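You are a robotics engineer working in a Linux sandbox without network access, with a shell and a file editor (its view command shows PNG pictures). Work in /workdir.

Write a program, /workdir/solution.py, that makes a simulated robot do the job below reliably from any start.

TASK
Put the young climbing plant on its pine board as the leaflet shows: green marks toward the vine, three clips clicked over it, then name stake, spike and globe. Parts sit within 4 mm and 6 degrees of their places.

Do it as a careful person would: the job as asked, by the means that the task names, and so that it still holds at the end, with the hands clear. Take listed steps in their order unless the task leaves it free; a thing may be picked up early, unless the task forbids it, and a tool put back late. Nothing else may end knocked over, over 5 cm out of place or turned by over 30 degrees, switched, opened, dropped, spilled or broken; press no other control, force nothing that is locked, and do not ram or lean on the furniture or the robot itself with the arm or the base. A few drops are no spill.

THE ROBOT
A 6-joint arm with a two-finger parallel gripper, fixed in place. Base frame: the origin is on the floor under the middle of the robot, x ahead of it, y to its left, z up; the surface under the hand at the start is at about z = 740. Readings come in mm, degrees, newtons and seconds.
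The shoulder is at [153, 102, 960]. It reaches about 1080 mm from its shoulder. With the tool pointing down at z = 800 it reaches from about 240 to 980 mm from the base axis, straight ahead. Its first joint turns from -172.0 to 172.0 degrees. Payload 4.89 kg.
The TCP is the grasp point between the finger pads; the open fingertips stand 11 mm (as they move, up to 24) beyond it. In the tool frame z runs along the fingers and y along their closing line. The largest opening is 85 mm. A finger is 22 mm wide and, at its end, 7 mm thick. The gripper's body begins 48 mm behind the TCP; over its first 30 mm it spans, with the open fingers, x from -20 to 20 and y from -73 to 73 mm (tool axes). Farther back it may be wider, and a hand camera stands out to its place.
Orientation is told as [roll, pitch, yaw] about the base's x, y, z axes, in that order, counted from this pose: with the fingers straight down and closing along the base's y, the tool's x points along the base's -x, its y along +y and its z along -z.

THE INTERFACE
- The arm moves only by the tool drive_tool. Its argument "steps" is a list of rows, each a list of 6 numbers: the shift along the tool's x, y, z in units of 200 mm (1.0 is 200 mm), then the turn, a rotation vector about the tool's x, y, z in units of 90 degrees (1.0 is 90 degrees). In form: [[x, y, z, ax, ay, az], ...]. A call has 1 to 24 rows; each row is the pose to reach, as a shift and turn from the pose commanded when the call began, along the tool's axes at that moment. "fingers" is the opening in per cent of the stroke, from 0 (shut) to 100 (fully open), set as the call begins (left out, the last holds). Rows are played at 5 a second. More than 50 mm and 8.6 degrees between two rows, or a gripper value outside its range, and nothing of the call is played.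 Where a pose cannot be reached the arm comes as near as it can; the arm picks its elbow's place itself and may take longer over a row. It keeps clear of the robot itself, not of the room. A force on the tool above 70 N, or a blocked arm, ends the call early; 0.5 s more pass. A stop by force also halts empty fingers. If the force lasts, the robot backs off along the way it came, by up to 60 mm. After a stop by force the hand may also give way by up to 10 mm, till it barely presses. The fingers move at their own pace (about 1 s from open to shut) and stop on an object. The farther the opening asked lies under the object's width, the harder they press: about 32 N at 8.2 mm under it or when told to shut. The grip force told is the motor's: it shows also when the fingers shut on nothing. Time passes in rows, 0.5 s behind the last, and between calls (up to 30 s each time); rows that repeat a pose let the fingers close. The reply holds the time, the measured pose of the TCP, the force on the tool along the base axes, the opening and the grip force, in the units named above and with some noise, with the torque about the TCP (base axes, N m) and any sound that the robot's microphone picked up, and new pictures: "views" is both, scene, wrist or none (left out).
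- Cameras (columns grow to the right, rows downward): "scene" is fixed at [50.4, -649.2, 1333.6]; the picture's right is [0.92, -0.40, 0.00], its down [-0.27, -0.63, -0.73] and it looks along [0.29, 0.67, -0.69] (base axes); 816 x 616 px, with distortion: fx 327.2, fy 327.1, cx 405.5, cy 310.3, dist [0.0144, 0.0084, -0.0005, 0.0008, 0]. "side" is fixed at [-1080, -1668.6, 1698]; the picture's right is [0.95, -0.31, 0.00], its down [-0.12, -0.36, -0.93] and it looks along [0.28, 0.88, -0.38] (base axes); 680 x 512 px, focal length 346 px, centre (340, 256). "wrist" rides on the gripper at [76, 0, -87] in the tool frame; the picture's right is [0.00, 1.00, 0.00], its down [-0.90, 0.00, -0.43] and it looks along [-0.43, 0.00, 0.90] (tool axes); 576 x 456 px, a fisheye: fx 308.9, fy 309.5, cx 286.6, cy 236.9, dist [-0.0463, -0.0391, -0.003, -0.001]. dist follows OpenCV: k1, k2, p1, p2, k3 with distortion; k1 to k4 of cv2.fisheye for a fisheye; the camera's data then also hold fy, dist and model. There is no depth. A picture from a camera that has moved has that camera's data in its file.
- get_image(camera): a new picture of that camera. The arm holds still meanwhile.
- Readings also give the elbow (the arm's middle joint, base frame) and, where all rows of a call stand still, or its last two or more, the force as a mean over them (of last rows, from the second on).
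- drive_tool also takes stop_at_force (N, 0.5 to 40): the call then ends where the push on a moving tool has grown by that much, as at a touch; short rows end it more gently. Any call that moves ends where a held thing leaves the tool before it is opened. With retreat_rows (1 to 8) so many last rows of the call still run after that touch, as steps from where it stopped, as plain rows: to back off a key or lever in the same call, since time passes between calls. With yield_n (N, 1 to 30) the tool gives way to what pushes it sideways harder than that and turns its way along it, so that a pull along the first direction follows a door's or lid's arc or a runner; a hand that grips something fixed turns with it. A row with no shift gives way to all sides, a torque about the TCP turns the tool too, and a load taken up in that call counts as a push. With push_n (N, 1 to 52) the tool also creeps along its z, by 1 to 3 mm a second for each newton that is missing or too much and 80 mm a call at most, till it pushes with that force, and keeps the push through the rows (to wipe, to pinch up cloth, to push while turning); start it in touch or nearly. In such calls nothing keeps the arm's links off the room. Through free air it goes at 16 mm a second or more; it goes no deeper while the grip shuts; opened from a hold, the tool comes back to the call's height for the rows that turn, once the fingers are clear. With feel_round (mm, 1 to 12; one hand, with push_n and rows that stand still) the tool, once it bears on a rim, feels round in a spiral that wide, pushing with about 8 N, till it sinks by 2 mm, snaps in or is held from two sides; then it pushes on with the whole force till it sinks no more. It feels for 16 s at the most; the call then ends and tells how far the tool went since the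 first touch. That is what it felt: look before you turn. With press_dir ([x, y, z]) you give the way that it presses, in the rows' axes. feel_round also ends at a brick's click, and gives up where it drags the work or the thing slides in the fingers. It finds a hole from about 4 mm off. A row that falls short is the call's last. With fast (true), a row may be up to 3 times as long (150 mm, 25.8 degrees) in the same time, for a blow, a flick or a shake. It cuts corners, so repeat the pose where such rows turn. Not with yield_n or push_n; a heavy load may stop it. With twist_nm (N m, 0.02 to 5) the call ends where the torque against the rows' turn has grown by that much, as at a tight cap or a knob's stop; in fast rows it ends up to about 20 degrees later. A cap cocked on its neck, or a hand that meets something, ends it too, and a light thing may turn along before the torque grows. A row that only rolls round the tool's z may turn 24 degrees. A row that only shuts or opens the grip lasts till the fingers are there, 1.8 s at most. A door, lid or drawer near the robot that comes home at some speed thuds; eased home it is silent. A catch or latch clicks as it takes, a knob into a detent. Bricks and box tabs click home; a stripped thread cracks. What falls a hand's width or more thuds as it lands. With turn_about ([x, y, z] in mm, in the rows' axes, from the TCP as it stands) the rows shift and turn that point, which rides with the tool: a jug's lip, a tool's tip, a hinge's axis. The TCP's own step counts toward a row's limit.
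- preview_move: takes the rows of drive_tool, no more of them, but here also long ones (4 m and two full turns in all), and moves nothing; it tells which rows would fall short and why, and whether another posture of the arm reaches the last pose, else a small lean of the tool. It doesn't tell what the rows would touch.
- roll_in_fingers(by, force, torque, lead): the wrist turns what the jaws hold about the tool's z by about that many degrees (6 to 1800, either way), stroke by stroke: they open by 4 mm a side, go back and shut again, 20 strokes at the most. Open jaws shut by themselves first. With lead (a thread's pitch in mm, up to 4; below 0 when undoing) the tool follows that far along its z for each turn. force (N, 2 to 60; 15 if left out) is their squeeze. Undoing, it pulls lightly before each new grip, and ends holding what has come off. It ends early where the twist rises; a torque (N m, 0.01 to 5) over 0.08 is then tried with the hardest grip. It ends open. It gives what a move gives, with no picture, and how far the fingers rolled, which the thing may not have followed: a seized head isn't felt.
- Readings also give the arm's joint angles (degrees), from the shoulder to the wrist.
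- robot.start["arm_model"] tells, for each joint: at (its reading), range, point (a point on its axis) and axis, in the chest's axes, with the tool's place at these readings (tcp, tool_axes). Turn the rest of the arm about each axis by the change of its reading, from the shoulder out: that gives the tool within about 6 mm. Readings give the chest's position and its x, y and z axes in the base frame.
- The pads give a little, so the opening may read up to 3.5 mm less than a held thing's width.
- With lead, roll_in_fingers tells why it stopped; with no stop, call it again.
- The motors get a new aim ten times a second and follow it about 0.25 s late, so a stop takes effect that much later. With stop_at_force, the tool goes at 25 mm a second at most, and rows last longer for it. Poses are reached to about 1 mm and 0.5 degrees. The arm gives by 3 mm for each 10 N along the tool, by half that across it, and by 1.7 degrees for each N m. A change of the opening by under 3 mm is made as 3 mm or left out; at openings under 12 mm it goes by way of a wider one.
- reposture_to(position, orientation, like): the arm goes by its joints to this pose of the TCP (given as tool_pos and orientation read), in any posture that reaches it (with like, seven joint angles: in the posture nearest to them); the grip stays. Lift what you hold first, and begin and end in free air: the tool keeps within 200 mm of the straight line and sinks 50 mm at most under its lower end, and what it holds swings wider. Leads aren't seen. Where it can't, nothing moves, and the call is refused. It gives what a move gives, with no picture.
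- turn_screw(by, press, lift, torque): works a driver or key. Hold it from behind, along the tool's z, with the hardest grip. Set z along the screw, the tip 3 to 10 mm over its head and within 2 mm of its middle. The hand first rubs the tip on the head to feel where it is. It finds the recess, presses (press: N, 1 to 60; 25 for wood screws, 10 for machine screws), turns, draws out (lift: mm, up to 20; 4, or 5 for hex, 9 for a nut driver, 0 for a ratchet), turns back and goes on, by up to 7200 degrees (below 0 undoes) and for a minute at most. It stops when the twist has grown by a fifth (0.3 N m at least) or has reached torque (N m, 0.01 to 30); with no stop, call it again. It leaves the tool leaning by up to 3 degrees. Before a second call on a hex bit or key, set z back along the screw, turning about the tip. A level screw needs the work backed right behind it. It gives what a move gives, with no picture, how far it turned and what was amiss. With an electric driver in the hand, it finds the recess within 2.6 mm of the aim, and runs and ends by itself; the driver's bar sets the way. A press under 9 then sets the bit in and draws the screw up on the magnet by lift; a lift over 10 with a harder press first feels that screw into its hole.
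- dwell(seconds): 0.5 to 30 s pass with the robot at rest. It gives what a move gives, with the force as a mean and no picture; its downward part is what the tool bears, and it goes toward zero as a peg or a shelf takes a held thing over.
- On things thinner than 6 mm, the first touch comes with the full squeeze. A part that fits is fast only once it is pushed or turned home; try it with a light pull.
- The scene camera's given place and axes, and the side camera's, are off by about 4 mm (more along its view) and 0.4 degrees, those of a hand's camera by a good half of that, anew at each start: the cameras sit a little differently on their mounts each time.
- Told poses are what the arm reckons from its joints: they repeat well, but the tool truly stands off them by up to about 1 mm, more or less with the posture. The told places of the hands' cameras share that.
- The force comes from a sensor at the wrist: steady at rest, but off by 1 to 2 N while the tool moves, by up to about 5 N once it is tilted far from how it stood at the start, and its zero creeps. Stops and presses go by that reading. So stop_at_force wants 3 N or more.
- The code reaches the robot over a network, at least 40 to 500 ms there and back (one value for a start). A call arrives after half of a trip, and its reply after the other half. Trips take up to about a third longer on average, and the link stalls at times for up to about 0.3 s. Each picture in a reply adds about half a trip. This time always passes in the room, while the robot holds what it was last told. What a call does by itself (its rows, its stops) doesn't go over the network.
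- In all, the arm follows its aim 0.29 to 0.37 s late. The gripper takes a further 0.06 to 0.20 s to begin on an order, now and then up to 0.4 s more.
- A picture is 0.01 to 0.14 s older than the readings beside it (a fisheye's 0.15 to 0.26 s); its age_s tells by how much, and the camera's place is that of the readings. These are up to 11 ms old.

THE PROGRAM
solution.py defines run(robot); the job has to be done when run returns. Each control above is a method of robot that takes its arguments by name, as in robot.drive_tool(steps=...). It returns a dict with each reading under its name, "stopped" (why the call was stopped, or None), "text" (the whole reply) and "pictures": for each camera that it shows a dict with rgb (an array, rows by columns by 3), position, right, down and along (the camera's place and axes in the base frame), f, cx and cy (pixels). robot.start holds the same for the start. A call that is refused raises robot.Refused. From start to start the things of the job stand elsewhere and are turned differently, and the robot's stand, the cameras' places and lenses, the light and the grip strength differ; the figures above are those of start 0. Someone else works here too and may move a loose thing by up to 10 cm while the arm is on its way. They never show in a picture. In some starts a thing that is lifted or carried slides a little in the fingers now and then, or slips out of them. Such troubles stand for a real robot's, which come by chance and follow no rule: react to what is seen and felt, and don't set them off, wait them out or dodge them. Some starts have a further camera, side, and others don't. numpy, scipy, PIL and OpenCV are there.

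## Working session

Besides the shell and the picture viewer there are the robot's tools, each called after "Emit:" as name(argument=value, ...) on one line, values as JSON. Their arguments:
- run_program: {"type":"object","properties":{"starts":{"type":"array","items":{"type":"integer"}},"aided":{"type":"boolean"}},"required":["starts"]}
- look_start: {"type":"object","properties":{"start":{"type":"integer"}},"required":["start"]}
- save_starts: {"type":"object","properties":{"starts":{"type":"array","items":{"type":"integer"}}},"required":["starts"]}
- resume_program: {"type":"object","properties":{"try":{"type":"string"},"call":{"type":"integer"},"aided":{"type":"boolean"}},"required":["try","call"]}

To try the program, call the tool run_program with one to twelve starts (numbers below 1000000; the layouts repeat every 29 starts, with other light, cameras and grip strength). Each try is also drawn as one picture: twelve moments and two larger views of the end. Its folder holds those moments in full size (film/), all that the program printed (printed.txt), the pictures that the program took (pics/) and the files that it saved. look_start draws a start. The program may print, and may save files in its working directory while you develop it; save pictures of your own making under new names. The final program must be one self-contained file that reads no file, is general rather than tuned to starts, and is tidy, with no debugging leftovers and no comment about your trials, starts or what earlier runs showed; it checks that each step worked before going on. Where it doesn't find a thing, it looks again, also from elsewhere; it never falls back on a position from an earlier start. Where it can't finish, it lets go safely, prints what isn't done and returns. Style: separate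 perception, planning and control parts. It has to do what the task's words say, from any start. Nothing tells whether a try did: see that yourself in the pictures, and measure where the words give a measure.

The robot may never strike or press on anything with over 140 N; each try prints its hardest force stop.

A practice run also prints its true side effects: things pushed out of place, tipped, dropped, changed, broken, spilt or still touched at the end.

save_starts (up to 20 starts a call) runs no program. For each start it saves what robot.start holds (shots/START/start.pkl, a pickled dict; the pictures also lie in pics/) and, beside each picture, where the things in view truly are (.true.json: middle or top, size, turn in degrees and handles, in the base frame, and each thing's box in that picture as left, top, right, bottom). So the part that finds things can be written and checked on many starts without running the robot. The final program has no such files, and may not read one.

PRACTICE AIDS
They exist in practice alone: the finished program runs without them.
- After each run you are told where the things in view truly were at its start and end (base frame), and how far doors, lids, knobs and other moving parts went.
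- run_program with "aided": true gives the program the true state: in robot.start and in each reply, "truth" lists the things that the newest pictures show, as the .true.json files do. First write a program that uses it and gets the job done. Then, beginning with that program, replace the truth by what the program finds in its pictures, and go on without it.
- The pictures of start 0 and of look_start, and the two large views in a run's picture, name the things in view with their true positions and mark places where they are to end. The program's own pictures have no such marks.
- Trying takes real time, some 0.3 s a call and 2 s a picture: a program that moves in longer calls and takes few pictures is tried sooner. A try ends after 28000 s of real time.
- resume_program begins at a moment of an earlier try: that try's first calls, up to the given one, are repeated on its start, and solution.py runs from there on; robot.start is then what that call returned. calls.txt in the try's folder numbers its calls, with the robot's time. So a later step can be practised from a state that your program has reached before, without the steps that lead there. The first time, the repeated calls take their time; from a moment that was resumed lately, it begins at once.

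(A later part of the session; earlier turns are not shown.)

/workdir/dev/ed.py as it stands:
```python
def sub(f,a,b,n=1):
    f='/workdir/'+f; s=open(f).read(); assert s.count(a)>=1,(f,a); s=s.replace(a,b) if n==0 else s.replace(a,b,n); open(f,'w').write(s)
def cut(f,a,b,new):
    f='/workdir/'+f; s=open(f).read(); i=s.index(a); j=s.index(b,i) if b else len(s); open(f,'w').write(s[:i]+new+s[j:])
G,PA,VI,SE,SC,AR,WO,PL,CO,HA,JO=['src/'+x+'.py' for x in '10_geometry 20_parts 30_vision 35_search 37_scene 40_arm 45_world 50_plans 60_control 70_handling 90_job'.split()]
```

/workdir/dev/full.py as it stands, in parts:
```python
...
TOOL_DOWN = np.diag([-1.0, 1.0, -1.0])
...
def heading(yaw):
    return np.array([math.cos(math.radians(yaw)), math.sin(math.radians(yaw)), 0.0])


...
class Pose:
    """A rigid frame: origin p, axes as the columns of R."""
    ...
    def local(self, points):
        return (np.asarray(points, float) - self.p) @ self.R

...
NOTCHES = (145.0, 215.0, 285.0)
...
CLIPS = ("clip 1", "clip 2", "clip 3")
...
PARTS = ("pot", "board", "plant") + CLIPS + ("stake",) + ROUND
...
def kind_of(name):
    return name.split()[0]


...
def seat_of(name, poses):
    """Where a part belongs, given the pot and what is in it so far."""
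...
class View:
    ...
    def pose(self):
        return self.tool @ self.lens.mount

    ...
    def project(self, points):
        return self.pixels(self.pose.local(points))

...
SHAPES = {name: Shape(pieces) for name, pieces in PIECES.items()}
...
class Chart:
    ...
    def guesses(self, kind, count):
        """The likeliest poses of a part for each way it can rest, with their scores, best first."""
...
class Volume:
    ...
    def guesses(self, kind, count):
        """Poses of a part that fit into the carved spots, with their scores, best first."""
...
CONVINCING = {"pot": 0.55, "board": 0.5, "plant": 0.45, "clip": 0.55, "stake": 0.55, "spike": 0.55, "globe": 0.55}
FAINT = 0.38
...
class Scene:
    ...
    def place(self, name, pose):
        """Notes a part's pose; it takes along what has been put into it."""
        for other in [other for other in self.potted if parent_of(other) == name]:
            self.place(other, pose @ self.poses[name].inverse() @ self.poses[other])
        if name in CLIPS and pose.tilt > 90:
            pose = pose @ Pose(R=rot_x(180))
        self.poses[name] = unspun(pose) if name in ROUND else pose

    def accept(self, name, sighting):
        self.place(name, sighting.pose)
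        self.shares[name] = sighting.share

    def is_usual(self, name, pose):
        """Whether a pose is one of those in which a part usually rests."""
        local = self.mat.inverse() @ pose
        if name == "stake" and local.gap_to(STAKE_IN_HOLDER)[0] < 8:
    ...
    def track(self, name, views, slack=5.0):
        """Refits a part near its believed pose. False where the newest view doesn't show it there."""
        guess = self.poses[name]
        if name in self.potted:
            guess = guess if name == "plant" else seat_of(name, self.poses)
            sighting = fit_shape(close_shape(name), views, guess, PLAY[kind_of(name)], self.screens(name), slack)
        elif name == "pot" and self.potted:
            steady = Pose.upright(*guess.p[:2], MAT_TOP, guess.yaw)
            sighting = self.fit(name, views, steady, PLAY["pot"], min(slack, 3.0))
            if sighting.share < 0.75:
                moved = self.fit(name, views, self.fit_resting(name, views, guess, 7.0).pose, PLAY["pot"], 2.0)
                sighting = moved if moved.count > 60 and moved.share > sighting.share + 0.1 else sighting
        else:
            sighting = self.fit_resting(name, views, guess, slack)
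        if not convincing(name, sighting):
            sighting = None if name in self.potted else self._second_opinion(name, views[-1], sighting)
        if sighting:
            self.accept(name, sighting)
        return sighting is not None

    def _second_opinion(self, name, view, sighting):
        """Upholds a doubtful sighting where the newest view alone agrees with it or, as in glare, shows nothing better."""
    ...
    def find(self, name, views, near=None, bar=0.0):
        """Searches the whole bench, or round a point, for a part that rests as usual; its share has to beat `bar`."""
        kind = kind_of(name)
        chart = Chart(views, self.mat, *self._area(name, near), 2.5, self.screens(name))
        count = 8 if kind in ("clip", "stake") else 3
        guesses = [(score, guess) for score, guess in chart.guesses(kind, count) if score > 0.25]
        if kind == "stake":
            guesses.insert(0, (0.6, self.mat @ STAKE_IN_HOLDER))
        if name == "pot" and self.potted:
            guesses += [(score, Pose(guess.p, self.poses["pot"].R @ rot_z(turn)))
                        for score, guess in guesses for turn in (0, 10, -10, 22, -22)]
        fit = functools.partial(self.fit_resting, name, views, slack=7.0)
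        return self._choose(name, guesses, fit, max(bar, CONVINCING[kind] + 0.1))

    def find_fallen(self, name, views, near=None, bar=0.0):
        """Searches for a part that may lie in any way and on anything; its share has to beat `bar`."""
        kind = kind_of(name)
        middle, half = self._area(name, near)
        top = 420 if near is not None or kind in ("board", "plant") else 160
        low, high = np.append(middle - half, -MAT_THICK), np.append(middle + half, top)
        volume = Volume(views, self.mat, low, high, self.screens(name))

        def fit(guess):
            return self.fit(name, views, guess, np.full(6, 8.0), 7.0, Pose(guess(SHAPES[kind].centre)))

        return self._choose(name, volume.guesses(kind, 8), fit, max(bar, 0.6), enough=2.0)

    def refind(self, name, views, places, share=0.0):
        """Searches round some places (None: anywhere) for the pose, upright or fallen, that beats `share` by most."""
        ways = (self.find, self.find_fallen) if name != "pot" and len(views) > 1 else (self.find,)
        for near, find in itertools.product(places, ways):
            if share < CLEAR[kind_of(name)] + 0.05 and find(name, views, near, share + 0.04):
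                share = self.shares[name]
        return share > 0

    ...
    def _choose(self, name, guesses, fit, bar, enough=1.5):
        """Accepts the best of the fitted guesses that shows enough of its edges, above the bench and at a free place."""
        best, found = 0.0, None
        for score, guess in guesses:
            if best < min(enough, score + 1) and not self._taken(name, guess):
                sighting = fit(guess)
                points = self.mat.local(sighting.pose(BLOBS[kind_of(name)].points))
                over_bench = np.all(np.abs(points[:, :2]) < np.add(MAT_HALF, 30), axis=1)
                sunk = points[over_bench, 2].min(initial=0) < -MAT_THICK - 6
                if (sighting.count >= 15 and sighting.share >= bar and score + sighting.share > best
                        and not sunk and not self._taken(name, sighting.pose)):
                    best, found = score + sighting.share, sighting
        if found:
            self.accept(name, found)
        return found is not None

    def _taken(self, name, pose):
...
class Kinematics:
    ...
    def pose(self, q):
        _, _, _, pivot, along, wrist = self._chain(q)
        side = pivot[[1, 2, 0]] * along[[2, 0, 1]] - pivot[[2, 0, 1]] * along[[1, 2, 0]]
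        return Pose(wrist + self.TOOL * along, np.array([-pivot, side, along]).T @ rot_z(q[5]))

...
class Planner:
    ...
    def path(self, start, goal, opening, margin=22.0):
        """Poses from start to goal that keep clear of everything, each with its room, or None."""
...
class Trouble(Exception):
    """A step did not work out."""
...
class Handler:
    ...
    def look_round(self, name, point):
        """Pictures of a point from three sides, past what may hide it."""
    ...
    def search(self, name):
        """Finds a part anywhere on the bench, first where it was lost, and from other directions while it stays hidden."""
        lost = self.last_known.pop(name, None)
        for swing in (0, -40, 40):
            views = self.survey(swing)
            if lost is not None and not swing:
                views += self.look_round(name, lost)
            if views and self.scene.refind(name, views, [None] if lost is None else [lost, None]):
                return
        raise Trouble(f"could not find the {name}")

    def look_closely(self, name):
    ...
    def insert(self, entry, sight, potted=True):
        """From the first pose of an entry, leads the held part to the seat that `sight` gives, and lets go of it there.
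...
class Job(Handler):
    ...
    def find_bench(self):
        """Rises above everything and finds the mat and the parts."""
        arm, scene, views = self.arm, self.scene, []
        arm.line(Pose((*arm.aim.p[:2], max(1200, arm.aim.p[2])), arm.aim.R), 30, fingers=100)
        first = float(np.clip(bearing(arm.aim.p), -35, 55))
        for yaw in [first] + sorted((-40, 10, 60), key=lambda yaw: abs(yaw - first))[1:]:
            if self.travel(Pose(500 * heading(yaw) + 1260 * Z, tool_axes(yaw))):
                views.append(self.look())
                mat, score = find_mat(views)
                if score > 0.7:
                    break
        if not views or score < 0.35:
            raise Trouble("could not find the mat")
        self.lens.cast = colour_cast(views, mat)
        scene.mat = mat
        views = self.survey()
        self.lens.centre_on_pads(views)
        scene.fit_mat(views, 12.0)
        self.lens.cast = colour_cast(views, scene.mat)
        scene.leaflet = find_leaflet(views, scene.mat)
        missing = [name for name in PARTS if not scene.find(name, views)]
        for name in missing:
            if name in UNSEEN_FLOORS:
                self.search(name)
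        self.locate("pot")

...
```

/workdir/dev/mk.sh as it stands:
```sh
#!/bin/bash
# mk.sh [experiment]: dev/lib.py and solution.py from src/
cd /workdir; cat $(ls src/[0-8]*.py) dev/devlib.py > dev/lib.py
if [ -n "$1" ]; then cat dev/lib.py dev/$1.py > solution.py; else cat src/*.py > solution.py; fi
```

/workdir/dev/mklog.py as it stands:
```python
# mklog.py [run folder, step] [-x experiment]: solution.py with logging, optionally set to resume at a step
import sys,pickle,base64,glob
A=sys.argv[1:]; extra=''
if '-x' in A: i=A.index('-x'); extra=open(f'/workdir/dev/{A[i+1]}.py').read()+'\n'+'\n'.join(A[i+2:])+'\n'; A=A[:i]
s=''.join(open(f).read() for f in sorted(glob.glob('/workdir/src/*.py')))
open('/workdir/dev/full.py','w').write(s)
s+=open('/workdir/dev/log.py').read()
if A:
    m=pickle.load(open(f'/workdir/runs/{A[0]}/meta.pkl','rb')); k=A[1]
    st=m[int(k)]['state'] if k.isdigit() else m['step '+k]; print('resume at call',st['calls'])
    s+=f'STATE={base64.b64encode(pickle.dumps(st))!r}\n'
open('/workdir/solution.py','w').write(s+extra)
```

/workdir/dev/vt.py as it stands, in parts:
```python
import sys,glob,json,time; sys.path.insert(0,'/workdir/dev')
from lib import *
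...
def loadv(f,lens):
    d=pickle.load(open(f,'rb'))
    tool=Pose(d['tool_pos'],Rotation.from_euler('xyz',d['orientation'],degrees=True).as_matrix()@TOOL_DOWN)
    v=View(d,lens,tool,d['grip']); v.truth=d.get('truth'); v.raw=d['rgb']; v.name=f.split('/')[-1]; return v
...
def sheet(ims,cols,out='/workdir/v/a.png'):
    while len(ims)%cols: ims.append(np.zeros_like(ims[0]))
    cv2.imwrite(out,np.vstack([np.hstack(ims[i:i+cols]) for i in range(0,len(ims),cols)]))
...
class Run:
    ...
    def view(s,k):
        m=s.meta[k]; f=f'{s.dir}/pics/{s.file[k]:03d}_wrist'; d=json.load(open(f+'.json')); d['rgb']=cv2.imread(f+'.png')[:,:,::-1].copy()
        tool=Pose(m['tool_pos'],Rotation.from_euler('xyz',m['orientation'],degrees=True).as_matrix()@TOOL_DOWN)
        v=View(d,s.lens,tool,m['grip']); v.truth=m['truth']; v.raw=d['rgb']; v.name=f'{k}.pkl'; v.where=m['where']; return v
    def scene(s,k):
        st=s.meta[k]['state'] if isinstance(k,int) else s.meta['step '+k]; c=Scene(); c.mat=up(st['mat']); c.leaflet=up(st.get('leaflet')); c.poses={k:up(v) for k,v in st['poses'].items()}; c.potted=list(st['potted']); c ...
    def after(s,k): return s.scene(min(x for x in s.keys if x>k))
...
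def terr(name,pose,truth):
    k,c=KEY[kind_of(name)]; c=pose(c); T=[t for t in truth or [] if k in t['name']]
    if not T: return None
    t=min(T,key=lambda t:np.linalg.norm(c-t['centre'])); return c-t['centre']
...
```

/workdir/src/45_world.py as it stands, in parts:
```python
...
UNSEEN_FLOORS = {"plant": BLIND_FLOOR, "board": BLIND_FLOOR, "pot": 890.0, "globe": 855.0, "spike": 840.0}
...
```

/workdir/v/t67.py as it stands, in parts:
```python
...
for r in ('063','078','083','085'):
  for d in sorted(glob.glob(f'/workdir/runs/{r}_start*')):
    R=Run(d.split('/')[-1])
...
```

```bash
cd /workdir && awk '/===== clip 3/,/===== stake/' runs/086_start156/printed.txt | cut -c1-330 | grep -v "track pot\|track board" | sed -n 14,75p
```

```text
[275 576s] PICK clip 3 0 tilt 0 room 20
[276 579s]  move grip<travel<pick F [ 0.   0.6 -0.7] w 25.7 g 0.1 p [795.7, -206.3, 841.2] 
[278 582s] track clip 3 ok 0.96/148 e[ 0.5 -1.1  0.1] y0.7 t90/90 pick<pick
[282 588s]  move line<pick<pick F [ 0.1 -2.5 -1. ] w 25.7 g 0.0 p [758.1, -196.3, 774.9] 
[283 590s]  move grip<pick<pick F [ 0.1 -2.4 -0.8] w 12.1 g 27.3 p [757.5, -197.0, 775.0] 
[285 593s] weigh clip 3 0/0 e[ 0.2 -1.   1. ] y-0.2 t90/90 d [0.  0.  0.4 0.  0.  0. ] pick<pick
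[287 598s] weigh clip 3 0/0 e[ 0.2 -0.6  2. ] y0.2 t84/80 d [ 0.   0.  -2.6  0.   4.8  0. ] insert<seat
[291 602s] weigh clip 3 0/0 e[ 0.5 -0.9  2.3] y0.3 t89/84 d [ 0.   0.  -3.3  0.   6.   0. ] insert<seat
[295 608s]  move line<insert<seat F [-0.5  2.3 -0.3] w 12.1 g 26.9 p [810.9, -58.1, 1082.5]  out of reach, approached as far as the arm can: row 7 (row 7: joint 3 at its end (1 is at the shoulder); short by 4.0 mm and 2.0 degrees) [-26.1, 64.0, 0.0, 3.5, 28.6, 53.5, -144.4]
[296 610s]  move line<insert<seat F [-0.5  1.9 -0.4] w 12.1 g 26.9 p [810.1, -49.2, 1082.5] 
[297 611s]  move line<insert<seat F [-0.4  1.9 -0.7] w 12.1 g 26.7 p [806.2, -50.1, 1082.4] 
[298 613s]  move line<insert<seat F [-0.4  1.9  0. ] w 12.1 g 27.3 p [800.0, -49.1, 1082.3] 
[299 614s]  move line<insert<seat F [-0.9  1.3 -1. ] w 12.1 g 26.7 p [795.2, -48.6, 1082.7] 
[300 616s]  move line<insert<seat F [-1.3  1.6 -0.2] w 12.1 g 26.6 p [796.6, -45.4, 1082.4] 
[301 617s]  move line<insert<seat F [-0.8  0.   0.6] w 12.1 g 26.7 p [795.8, -39.0, 1082.5] 
[302 618s]  move line<insert<seat F [-1.4 -0.2  0.4] w 12.1 g 27.0 p [796.3, -36.0, 1082.8] 
[303 618s] weigh clip 3 0/0 e[-0.2 -0.8  2.7] y0.1 t89/85 d [ 0.   0.  -3.3  0.   6.   0. ] is_home<insert
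[313 630s] weigh clip 3 0/0 e[-0.  -0.7  2.1] y0.0 t89/85 d [ 0.   0.  -3.3  0.   6.   0. ] insert<seat
[317 636s]  move line<insert<seat F [-0.9  1.8  1. ] w 12.1 g 26.7 p [810.1, -53.0, 1084.2]  out of reach, approached as far as the arm can: row 7 (row 7: joint 3 at its end (1 is at the shoulder); short by 3.0 mm and 2.0 degrees) [-25.6, 64.5, 0.0, 1.9, 28.1, 54.1, -144.2]
[318 638s]  move line<insert<seat F [-1.4  0.9  0.2] w 12.1 g 26.8 p [810.0, -44.5, 1083.7] 
[319 639s]  move line<insert<seat F [-0.1  0.4 -0.1] w 12.1 g 26.3 p [806.2, -45.0, 1084.0] 
[320 640s]  move line<insert<seat F [-0.5  1.4 -0.2] w 12.1 g 27.0 p [799.8, -43.6, 1083.8] 
[321 642s]  move line<insert<seat F [-1.1 -0.1 -0.3] w 12.1 g 26.9 p [794.5, -43.7, 1083.8] 
[322 643s]  move line<insert<seat F [-0.7  0.4 -0.2] w 12.1 g 26.8 p [796.2, -40.6, 1083.9] 
[323 645s]  move line<insert<seat F [-1.3 -0.6 -0.7] w 12.1 g 26.7 p [795.8, -34.5, 1084.2] 
[324 646s]  move line<insert<seat F [-0.7 -0.7 -0.5] w 12.1 g 26.7 p [796.0, -31.1, 1084.2] 
[325 646s] weigh clip 3 0/0 e[ 0.1 -1.2  2.6] y-0.4 t89/84 d [ 0.   0.  -3.3  0.   6.   0. ] is_home<insert
[335 664s]  move travel<put_down<set_aside F [ 0.8 -2.1 -1.1] w 12.1 g 27.2 p [726.3, -172.4, 823.8] 
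[336 664s] weigh clip 3 0/0 e[-0.6 -0.6  2.7] y0.1 t90/85 d [ 0.   0.  -3.3  0.   6.   0. ] put_down<set_aside
[340 670s]  move line<put_down<set_aside F [ 0.6 -2.3 -0.2] w 12.1 g 26.6 p [731.8, -174.9, 776.0] stopped in row 9: the force on the tool changed by as much as was aske
[341 672s]  move grip<release<put_down F [ 0.3 -1.9 -0.6] w 26.0 g 0.1 p [731.8, -174.9, 776.0] 
clip 3: the clip 3 does not go in
[343 680s]  move travel<look_at<look_closely F [-0.7  1.5 -1.2] w 85.2 g 0.0 p [912.2, -168.7, 927.1] 
[349 692s] track clip 3 ok 0.88/139 e[ 0.4 -0.7 -0.2] y0.1 t90/90 look_closely<locate
[349 692s] PICK clip 3 0 tilt 0 room 20
[350 695s]  move grip<travel<pick F [-0.1  1.1  0. ] w 25.7 g 0.0 p [771.2, -187.8, 841.8] 
[352 698s] track clip 3 ok 0.97/147 e[ 0.4 -0.7  0.1] y0.5 t90/90 pick<pick
[356 704s]  move line<pick<pick F [-0.1 -2.1 -1. ] w 25.7 g 0.1 p [734.7, -175.4, 775.7] 
[357 706s]  move grip<pick<pick F [ 0.1 -2.2 -0.6] w 12.1 g 26.8 p [734.8, -175.3, 774.7] 
[359 709s] weigh clip 3 0/0 e[-0.2 -0.5  0.2] y0.2 t90/90 d [0.  0.  0.7 0.  0.  0. ] pick<pick
[360 716s]  move travel<seat<fit_clip F [-0.9  2.1 -0.1] w 12.1 g 27.2 p [788.9, -75.2, 1085.3] 
[361 716s] weigh clip 3 0/0 e[-0.1 -1.1  0.6] y0.3 t88/88 d [0.  0.  0.7 0.  0.  0. ] insert<seat
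[365 720s] weigh clip 3 0/0 e[-0.3 -0.6 -0.9] y-0.2 t89/91 d [0.  0.  0.3 0.  0.6 0. ] insert<seat
[369 726s]  move line<insert<seat F [-0.7  1.7 -0.4] w 12.1 g 26.6 p [803.3, -53.7, 1080.9] 
[370 727s]  move line<insert<seat F [-1.5  2.2  0.3] w 12.1 g 26.8 p [803.6, -45.5, 1081.2] 
[371 729s]  move line<insert<seat F [-0.7  1.  -0.4] w 12.1 g 26.5 p [799.4, -45.0, 1082.0] 
[372 730s]  move line<insert<seat F [-1.   1.9  0.2] w 12.1 g 26.9 p [794.1, -44.1, 1082.1] 
[373 732s]  move line<insert<seat F [-1.4  1.4 -0.4] w 12.1 g 27.0 p [789.2, -42.9, 1081.5] 
[374 733s]  move line<insert<seat F [-0.5  1.3 -0.2] w 12.1 g 26.6 p [790.3, -40.1, 1081.4] 
[375 734s]  move line<insert<seat F [-1.5  1.1  0.2] w 12.1 g 26.7 p [790.4, -33.6, 1081.8] 
[376 736s]  move line<insert<seat F [-1.5  2.1  0.8] w 12.1 g 27.0 p [790.7, -30.2, 1082.0] 
[377 736s] weigh clip 3 0/0 e[-0.6 -1.1 -0.6] y-0.2 t90/91 d [0.  0.  0.3 0.  0.6 0. ] is_home<insert
[378 738s]  move grip<release<insert F [-1.5  2.5 -0.1] w 26.0 g 0.0 p [790.7, -30.3, 1082.0] 
[380 740s] track clip 3 ok 0.89/81 e[ 0.8  3.  -1.7] y-0.9 t89/90 sits<seat
[380 740s] SITS clip 3 True [1.8 1.7]
[381 746s]  move travel<click<fit_clip F [ 3.  -4.2 -1.3] w 63.9 g 0.1 p [739.0, 59.8, 1182.4] 
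[383 748s] track clip 3 ok 0.92/95 e[ 1.9 -1.7 -0.1] y0.0 t89/90 click<fit_clip
[387 755s]  move line<squeeze<click F [ 1.9 -4.2 -1.9] w 63.9 g 0.1 p [790.3, 6.2, 1067.2] 
[388 757s]  move grip<squeeze<click F [ 1.9 -3.8 -1.4] w 53.6 g 4.8 p [790.2, 6.2, 1067.3] 
[389 763s]  move grip<squeeze<click F [ 2.1 -2.9 -1. ] w 53.2 g 13.9 p [789.8, 6.0, 1067.3] 
[390 769s]  move grip<squeeze<click F [ 2.8 -3.2  0.9] w 52.0 g 22.8 p [789.6, 6.1, 1068.1]  heard: snap
[391 771s]  move grip<squeeze<click F [ 1.7 -3.8 -1.5] w 63.6 g 0.1 p [789.9, 6.3, 1067.1] 
```

```bash
cd /workdir && bash dev/mk.sh && cat > v/t68.py <<'E'
import sys; sys.path.insert(0,'/workdir/dev')
from vt import *
R=Run('086_start149'); ims=[]
for k in (189,199,202):
    v=R.view(k); im=v.raw[170:400,170:400,::-1]; im=cv2.resize(np.ascontiguousarray(im),None,fx=2.6,fy=2.6,interpolation=cv2.INTER_CUBIC); cv2.putText(im,str(k),(2,14),0,0.5,(255,0,255),1); ims.append(im)
    print(k,[(t['centre'],t['yaw'],t['tilt']) for t in v.truth if 'clip' in t['name'] or 'pine' in t['name'] or 'climb' in t['name'] or 'nurs' in t['name']])
sheet(ims,3)
E
python3 v/t68.py
```

```text
189 [([749.0, 17.0, 811.0], 16.0, 0), ([741.0, 45.0, 979.0], 16.0, 90), ([751.0, 10.0, 980.0], 18.0, 0), ([744.0, 33.0, 924.0], 16.0, 90), ([752.0, 8.0, 994.0], 17.0, 91), ([847.0, -379.0, 756.0], 159.0, 90)]
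199 [([749.0, 17.0, 811.0], 16.0, 0), ([740.0, 49.0, 979.0], 16.0, 89), ([751.0, 10.0, 980.0], 18.0, 0), ([744.0, 36.0, 925.0], 16.0, 89), ([744.0, 34.0, 995.0], 17.0, 91), ([847.0, -379.0, 756.0], 159.0, 90)]
202 [([749.0, 17.0, 811.0], 16.0, 0), ([741.0, 46.0, 979.0], 16.0, 90), ([751.0, 10.0, 980.0], 18.0, 0), ([745.0, 33.0, 924.0], 16.0, 90), ([737.0, -39.0, 873.0], 135.0, 103), ([847.0, -379.0, 756.0], 159.0, 90)]
```

View /workdir/v/a.png

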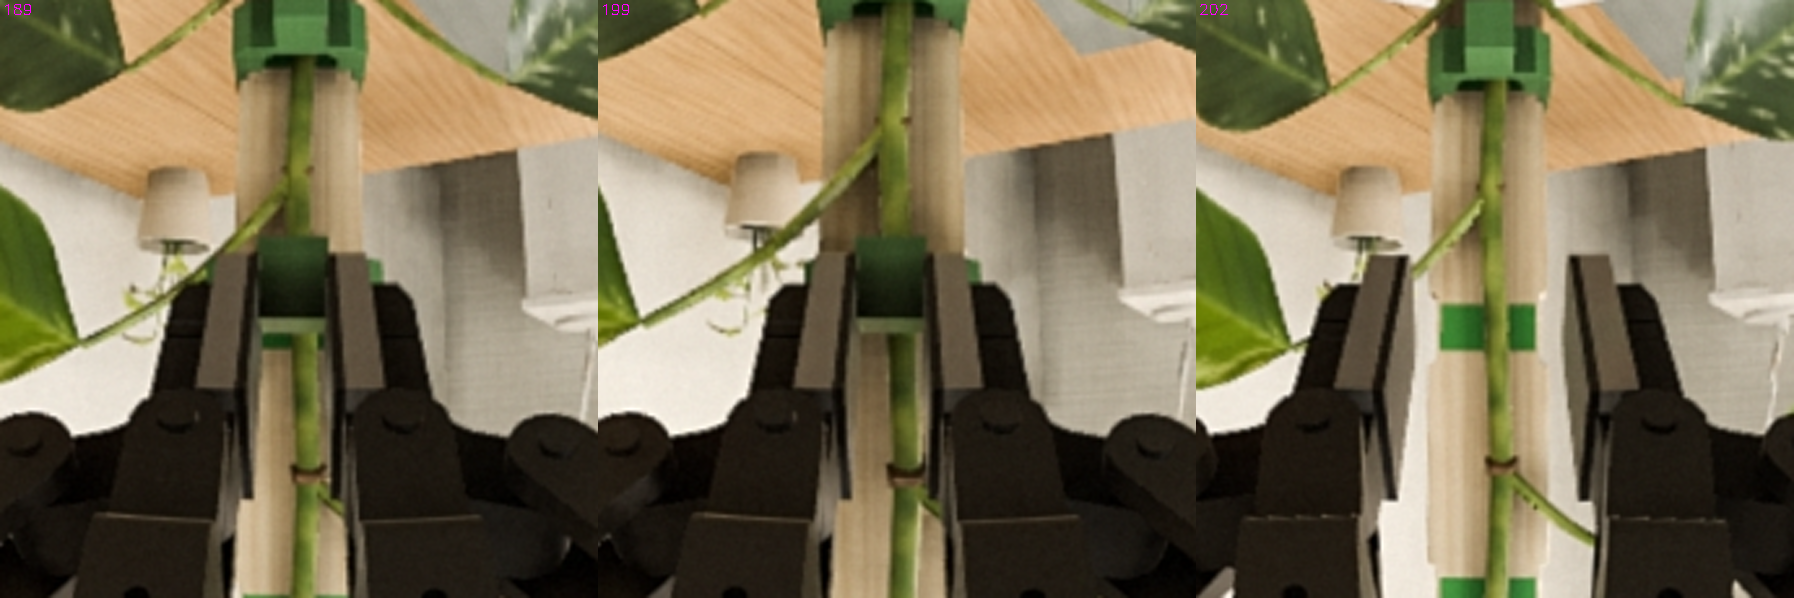

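```bash
cd /workdir && cat > v/t69.py <<'E'
import sys; sys.path.insert(0,'/workdir/dev')
from vt import *
rows=[]
for r in sys.argv[1:]:
  for d in sorted(glob.glob(f'/workdir/runs/{r}_start*')):
    R=Run(d.split('/')[-1])
    for i,k in enumerate(R.keys[:-1]):
        m=R.meta[k]
        if not m['where'].startswith('is_home'): continue
        name=m['state']['held']; n=R.meta[R.keys[i+1]]
        if n['state']['held']: continue
        def rel(m,z):
            T=m['truth']; b=[t for t in T if 'pine' in t['name']][0]; p=[t for t in T if 'nurs' in t['name']][0]
            c=min((t for t in T if 'clip' in t['name']),key=lambda t:np.linalg.norm(np.subtract(t['centre'],(*b['centre'][:2],z))))
            f=heading(b['yaw']+90); l=heading(b['yaw']+180)
            tip=np.array(p['centre'])+30*heading(p['yaw']+90); tip[2]=779
            B=tip+(np.array(b['centre'])-tip)*(z-779)/200
            e=np.array(c['centre'])-B
            return [e@f+13,e@l,e[2],c['tilt']-90,(np.array(b['centre'])-tip)@f]
        z=779+NOTCHES[CLIPS.index(name)]
        s=R.scene(R.keys[i+1]); tool=Pose(m['tool_pos'],Rotation.from_euler('xyz',m['orientation'],degrees=True).as_matrix()@TOOL_DOWN)
        est=seat_of(name,s.poses).local(s.poses[name].p)
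        try: rows.append((d[-12:],name,np.r_[est,rel(m,z),rel(n,z)]))
        except Exception as e: pass
for name in CLIPS:
    A=np.array([r[2] for r in rows if r[1]==name]); print(name,len(A)); print(' med',np.median(A,0).round(1)); print(' p5 ',np.percentile(A,5,axis=0).round(1)); print(' p95',np.percentile(A,95,axis=0).round(1))
for n,name,a in rows:
    if a[8]<-4.5 or a[3]<-3.5 or abs(a[10])>3: print(n,name,a.round(1))
E
python3 v/t69.py 063 078 083 085 086
```

```text
clip 1 59
 med [-2.3  0.3 -0.4 -1.6 -0.   0.   0.   3.6 -1.2 -0.   0.  -1.   3.1]
 p5  [-3.9 -0.  -0.9 -2.2 -0.7  0.  -1.   3.  -2.  -0.6  0.  -1.   0.4]
 p95 [-1.4  0.7  0.2 -0.9  0.5  1.   1.   4.2 -0.7  0.6  0.  -0.9  3.8]
clip 2 60
 med [-2.   0.2 -0.3 -1.3 -0.   0.   0.   3.1 -1.2  0.   0.   0.  -0.1]
 p5  [-3.6 -0.2 -0.9 -2.4 -0.6  0.  -1.   1.  -2.3 -0.7  0.  -1.  -1.2]
 p95 [-0.4  0.5  0.3 -0.4  0.8  1.   1.   4.7 -0.5  0.7  0.   0.   3.1]
clip 3 58
 med [-2.1  0.2 -0.4 -1.3  0.2  0.   0.   2.4 -1.   0.1  0.   0.  -0.6]
 p5  [-3.7 -0.2 -0.8 -2.7 -0.6  0.  -2.   0.6 -2.6 -0.6  0.   0.  -1.4]
 p95 [-0.8  0.5  0.3 -0.5  1.   0.1  1.   3.5 -0.4  0.9  0.   0.   0.1]
086_start149 clip 2 [ -3.4   0.2   0.2  -2.8   0.3   1.    1.    3.2  -0.6  -0.2 -70.    0.    0.1]
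```

```bash
cd /workdir && grep -nE "clip [123]|=====" runs/086_start159/printed.txt | grep -vE "weigh|move|sits|click" | cut -c1-150 | sed -n 1,70p
```

```text
1:[0 0s] ===== look cpu 11
6:[11 25s] find clip 1 ok 0.61/51 e[-0.5 -0.3 -0.6] y0.5 t90/90 find_bench
7:[11 25s] find clip 2 ok 0.64/41 e[ 1.1  0.1 -0.9] y0.0 t90/90 find_bench
8:[11 25s] find clip 3 NO 0.6/39  find_bench
15:[15 59s] ===== pot cpu 47
24:[27 88s] ===== clearing cpu 54
25:[29 94s] track clip 1 ok 0.94/152 e[-0.5  0.4 -0.1] y-0.1 t90/90 look_closely<locate
26:[29 94s] PICK clip 1 s1 tilt 0 room 21
28:[32 100s] track clip 1 ok 0.87/175 e[ 0.  -0.  -1.7] y-0.2 t90/90 pick<pick
36:[50 136s] track clip 2 ok 0.96/147 e[-0.7  0.5 -0.3] y0.9 t90/90 look_closely<locate
37:[50 136s] PICK clip 2 s1 tilt 0 room 30
40:[53 141s] track clip 2 ok 0.95/173 e[-0.5  0.1 -1.3] y0.9 t90/90 pick<pick
47:[69 174s] ===== board cpu 59
66:[96 233s] ===== plant cpu 66
85:[123 293s] ===== clip 1 cpu 76
87:[126 302s] track clip 1 ok 0.92/142 e[-0.5  0.2  0. ] y0.1 t90/90 look_closely<locate
88:[126 302s] PICK clip 1 0 tilt 0 room 21
91:[129 310s] track clip 1 ok 0.94/135 e[-0.4  0.2 -0.4] y0.1 t90/90 pick<pick
117:[157 352s] SITS clip 1 True [2.1 0.7]
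127:[170 397s] ===== clip 2 cpu 85
129:[173 411s] track clip 2 ok 0.87/154 e[-0.9  0.3  0.1] y0.6 t90/90 look_closely<locate
130:[173 411s] PICK clip 2 0 tilt 0 room 21
133:[176 417s] track clip 2 ok 0.96/138 e[-0.8  0.2 -0.2] y0.5 t90/90 pick<pick
159:[204 460s] SITS clip 2 True [4.4 0.5]
169:[217 503s] ===== clip 3 cpu 96
171:[225 517s] find clip 3 NO 0.37/73  refind<search
172:[225 517s] FALLEN clip 3 NO 0.37/70  refind<search
173:[233 541s] find clip 3 NO 0.61/41  refind<search
174:[233 541s] FALLEN clip 3 NO 0.64/39  refind<search
175:[241 564s] find clip 3 NO 0.64/65  refind<search
176:[241 564s] FALLEN clip 3 ok 0.68/77 0.61 e[ 0.1 -2.5 -2.8] y1.8 t84/90 up[-0.08, 0.06, 1.0] refind<search
177:[243 578s] track clip 3 ok 0.94/163 e[-0.5 -0.7 -1.1] y1.4 t88/90 look_closely<locate
178:[243 578s] PICK clip 3 3 tilt 0 room 37
180:[246 585s] track clip 3 ok 0.91/158 e[-0.2 -0.8 -1. ] y0.7 t90/90 pick<pick
206:[275 630s] SITS clip 3 True [0.7 0.7]
216:[287 669s] ===== stake cpu 140
241:[322 734s] ===== spike cpu 147
275:[378 845s] ===== globe cpu 167
```

```bash
cd /workdir && grep -hE "find clip . (ok|NO).*find_bench" runs/0{63,78,83,85,86}_start*/printed.txt | awk '{print $6,$7}' | sort -k2 | head -24 | tr '\n' ';'; echo; grep -E "find (spike|globe|stake|pot|board|plant) (ok|NO).*find_bench" runs/0{63,78,83,85,86}_start*/printed.txt | awk '{print $4,$5,$6}' | sort -k3 | head -30 | tr '\n' ';'; grep -E " NO .*find_bench" runs/0{63,78,83,85,86}_start*/printed.txt | cut -c1-100; cat > v/t70.py <<'E'
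import sys; sys.path.insert(0,'/workdir/dev')
from vt import *
R=Run('086_start159'); ims=[]
for k in R.keys[:5]+[k for k in R.keys if 217<k<=241][:7]:
    v=R.view(k); px=v.project(np.array([396.,-441,756])); 
    im=cv2.getRectSubPix(np.ascontiguousarray(v.raw[:,:,::-1]),(80,80),tuple(map(float,px))); im=cv2.resize(im,None,fx=3.5,fy=3.5,interpolation=cv2.INTER_CUBIC); cv2.putText(im,str(k),(2,14),0,0.5,(255,0,255),1); ims.append(im)
sheet(ims,6)
E
python3 v/t70.py
```

```text
ok 0.4/52;ok 0.57/35;ok 0.57/37;ok 0.59/17;NO 0.59/41;ok 0.59/49;NO 0.6/39;ok 0.61/46;ok 0.61/51;ok 0.62/46;ok 0.64/41;ok 0.67/24;ok 0.68/65;ok 0.71/70;NO 0.72/53;NO 0.72/56;NO 0.72/56;NO 0.72/56;ok 0.72/70;ok 0.73/40;ok 0.73/46;ok 0.73/49;ok 0.74/46;ok 0.74/46;
spike NO 0.28/8;spike ok 0.3/8;stake ok 0.48/6;spike ok 0.56/51;globe ok 0.61/42;spike ok 0.68/34;spike ok 0.72/46;stake ok 0.73/16;spike ok 0.73/35;plant ok 0.73/73;plant ok 0.76/35;stake ok 0.78/23;spike ok 0.78/37;globe ok 0.78/58;plant ok 0.78/88;plant ok 0.79/65;stake ok 0.8/16;stake ok 0.8/16;board ok 0.8/240;stake ok 0.81/19;spike ok 0.81/31;spike ok 0.81/49;stake ok 0.81/7;plant ok 0.81/72;stake ok 0.82/17;globe ok 0.82/57;plant ok 0.82/87;plant ok 0.83/167;stake ok 0.83/18;stake ok 0.83/24;runs/063_start101/printed.txt:[11 21s] find spike NO 0.28/8  find_bench
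runs/063_start104/printed.txt:[11 18s] find clip 3 NO 1.0/8  find_bench
runs/078_start115/printed.txt:[11 22s] find clip 3 NO 0.59/41  find_bench
runs/078_start121/printed.txt:[11 20s] find clip 3 NO 0.72/53  find_bench
runs/083_start128/printed.txt:[11 17s] find clip 3 NO 0.82/26  find_bench
runs/085_start142/printed.txt:[11 17s] find clip 1 NO 0.72/56  find_bench
runs/085_start142/printed.txt:[11 17s] find clip 2 NO 0.72/56  find_bench
runs/085_start142/printed.txt:[11 17s] find clip 3 NO 0.72/56  find_bench
runs/085_start146/printed.txt:[11 21s] find clip 3 NO 0.91/59  find_bench
runs/086_start159/printed.txt:[11 25s] find clip 3 NO 0.6/39  find_bench
```

View /workdir/v/a.png

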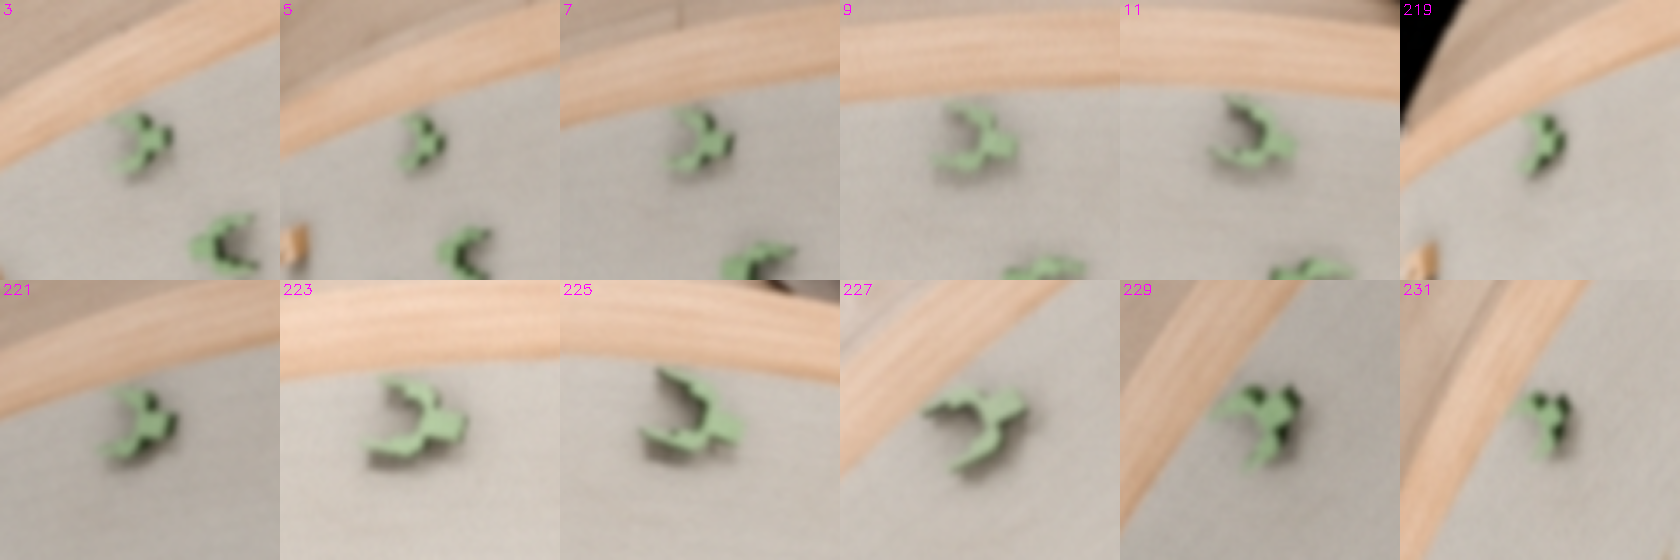

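```bash
cd /workdir/dev && cat > /tmp/e.py <<'E'
from ed import *
sub(SC,'''    def accept(self, name, sighting):
        self.place(name, sighting.pose)
        self.shares[name] = sighting.share
''','''    def accept(self, name, sighting):
        """Believes a sighting; False where there is none."""
        if sighting:
            self.place(name, sighting.pose)
            self.shares[name] = sighting.share
        return sighting is not None
''')
sub(SC,'''        if sighting:
            self.accept(name, sighting)
        return sighting is not None

    def _second''','''        return self.accept(name, sighting)

    def _second''')
sub(SC,'''its share has to beat `bar`."""
        kind = kind_of(name)
        chart =''','''its share has to beat `bar`."""
        return self.accept(name, self._sight_resting(name, views, near, max(bar, CONVINCING[kind_of(name)] + 0.1)))

    def trace_of(self, name, views):
        """The likeliest place of a part that the views show too faintly to be sure of it, if any."""
        sighting = self._sight_resting(name, views, None, FAINT)
        return sighting and sighting.pose(SHAPES[kind_of(name)].centre)

    def _sight_resting(self, name, views, near, bar):
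        kind = kind_of(name)
        chart =''')
sub(SC,'''        fit = functools.partial(self.fit_resting, name, views, slack=7.0)
        return self._choose(name, guesses, fit, max(bar, CONVINCING[kind] + 0.1))''','''        return self._choose(name, guesses, functools.partial(self.fit_resting, name, views, slack=7.0), bar)''')
sub(SC,"return self._choose(name, volume.guesses(kind, 8), fit, max(bar, 0.6), enough=2.0)","return self.accept(name, self._choose(name, volume.guesses(kind, 8), fit, max(bar, 0.6), enough=2.0))")
sub(SC,'"""Accepts the best of the fitted guesses that shows enough of its edges, above the bench and at a free place."""','"""The best of the fitted guesses that shows enough of its edges, above the bench and at a free place, if any."""')
sub(SC,'''        if found:
            self.accept(name, found)
        return found is not None
''','''        return found
''')
sub(HA,'''            if views and self.scene.refind(name, views, [None] if lost is None else [lost, None]):
                return
        raise Trouble(f"could not find the {name}")
''','''            places = [None] if lost is None else [lost, None]
            if views and (self.scene.refind(name, views, places) or self.follow_up(name, views)):
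                return
        raise Trouble(f"could not find the {name}")

    def follow_up(self, name, views):
        """Looks closely where far views show a faint trace of a part. Whether it is there."""
        trace = self.scene.trace_of(name, views)
        close = [] if trace is None else self.look_round(name, trace)
        return bool(close) and self.scene.refind(name, close, [trace])
''')
sub(JO,'''        for name in missing:
            if name in UNSEEN_FLOORS:
                self.search(name)
''','''        for name in sorted(missing, key=lambda name: name not in UNSEEN_FLOORS):
            if name in UNSEEN_FLOORS:
                self.search(name)
            else:
                self.follow_up(name, views)
''')
E
PYTHONPATH=. python3 /tmp/e.py; cd ..; bash dev/mk.sh; grep -n "UNSEEN_FLOORS" -A1 src/45_world.py | head -20; cat > v/t71.py <<'E'
import sys; sys.path.insert(0,'/workdir/dev')
from vt import *
for n in ('063_start101','063_start104','078_start115','078_start121','083_start128','085_start142','085_start146','086_start159'):
    R=Run(n); ks=[k for k in R.keys if k<=11][1:]; views=[R.view(k) for k in ks]; s=R.after(11)
    T={}
    for v in views:
        for t in v.truth: T[t['name'],tuple(t['centre'])]=t
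    for name in PARTS:
        if name not in s.poses:
            g=s._sight_resting(name,views,None,FAINT)
            print(n,name,g and (g.pose.p.round(0),round(g.share,2),g.count,terr(name,g.pose,list(T.values()))))
            if g: s.accept(name,g)
E
python3 v/t71.py
```

```text
11:UNSEEN_FLOORS = {"plant": BLIND_FLOOR, "board": BLIND_FLOOR, "pot": 890.0, "globe": 855.0, "spike": 840.0}
12-
--
36:        self.floor = max([MAT_TOP] + [floor for name, floor in UNSEEN_FLOORS.items() if name not in known])
37-
063_start101 spike (array([ 449., -680.,  757.]), 0.5, 127, array([ 0.72, -1.85, -1.23]))
063_start104 clip 3 (array([294., 543., 756.]), 0.44, 162, array([-13.98,  11.07,  -0.08]))
078_start115 clip 3 (array([ 796., -136.,  756.]), 0.74, 160, array([ 2.11, -0.35,  0.23]))
078_start121 clip 3 None
083_start128 clip 3 (array([ 447., -578.,  757.]), 0.46, 145, array([-0.05, 11.51,  3.83]))
085_start142 clip 1 (array([ 448., -425.,  756.]), 0.63, 191, array([ 1.83, -3.16, -0.44]))
085_start142 clip 2 (array([ 492., -371.,  751.]), 0.59, 177, array([ 2.4 , -2.6 , -4.99]))
085_start142 clip 3 (array([ 408., -551.,  756.]), 0.52, 161, array([ 0.61, -3.69, -0.17]))
085_start146 clip 3 (array([ 876., -125.,  755.]), 0.81, 166, array([-2.58, -1.65, -1.28]))
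086_start159 clip 3 (array([ 396., -442.,  756.]), 0.52, 172, array([-0.37, -1.14, -0.04]))
```

```bash
cd /workdir; python3 dev/mklog.py
```

```text
(no output)
```

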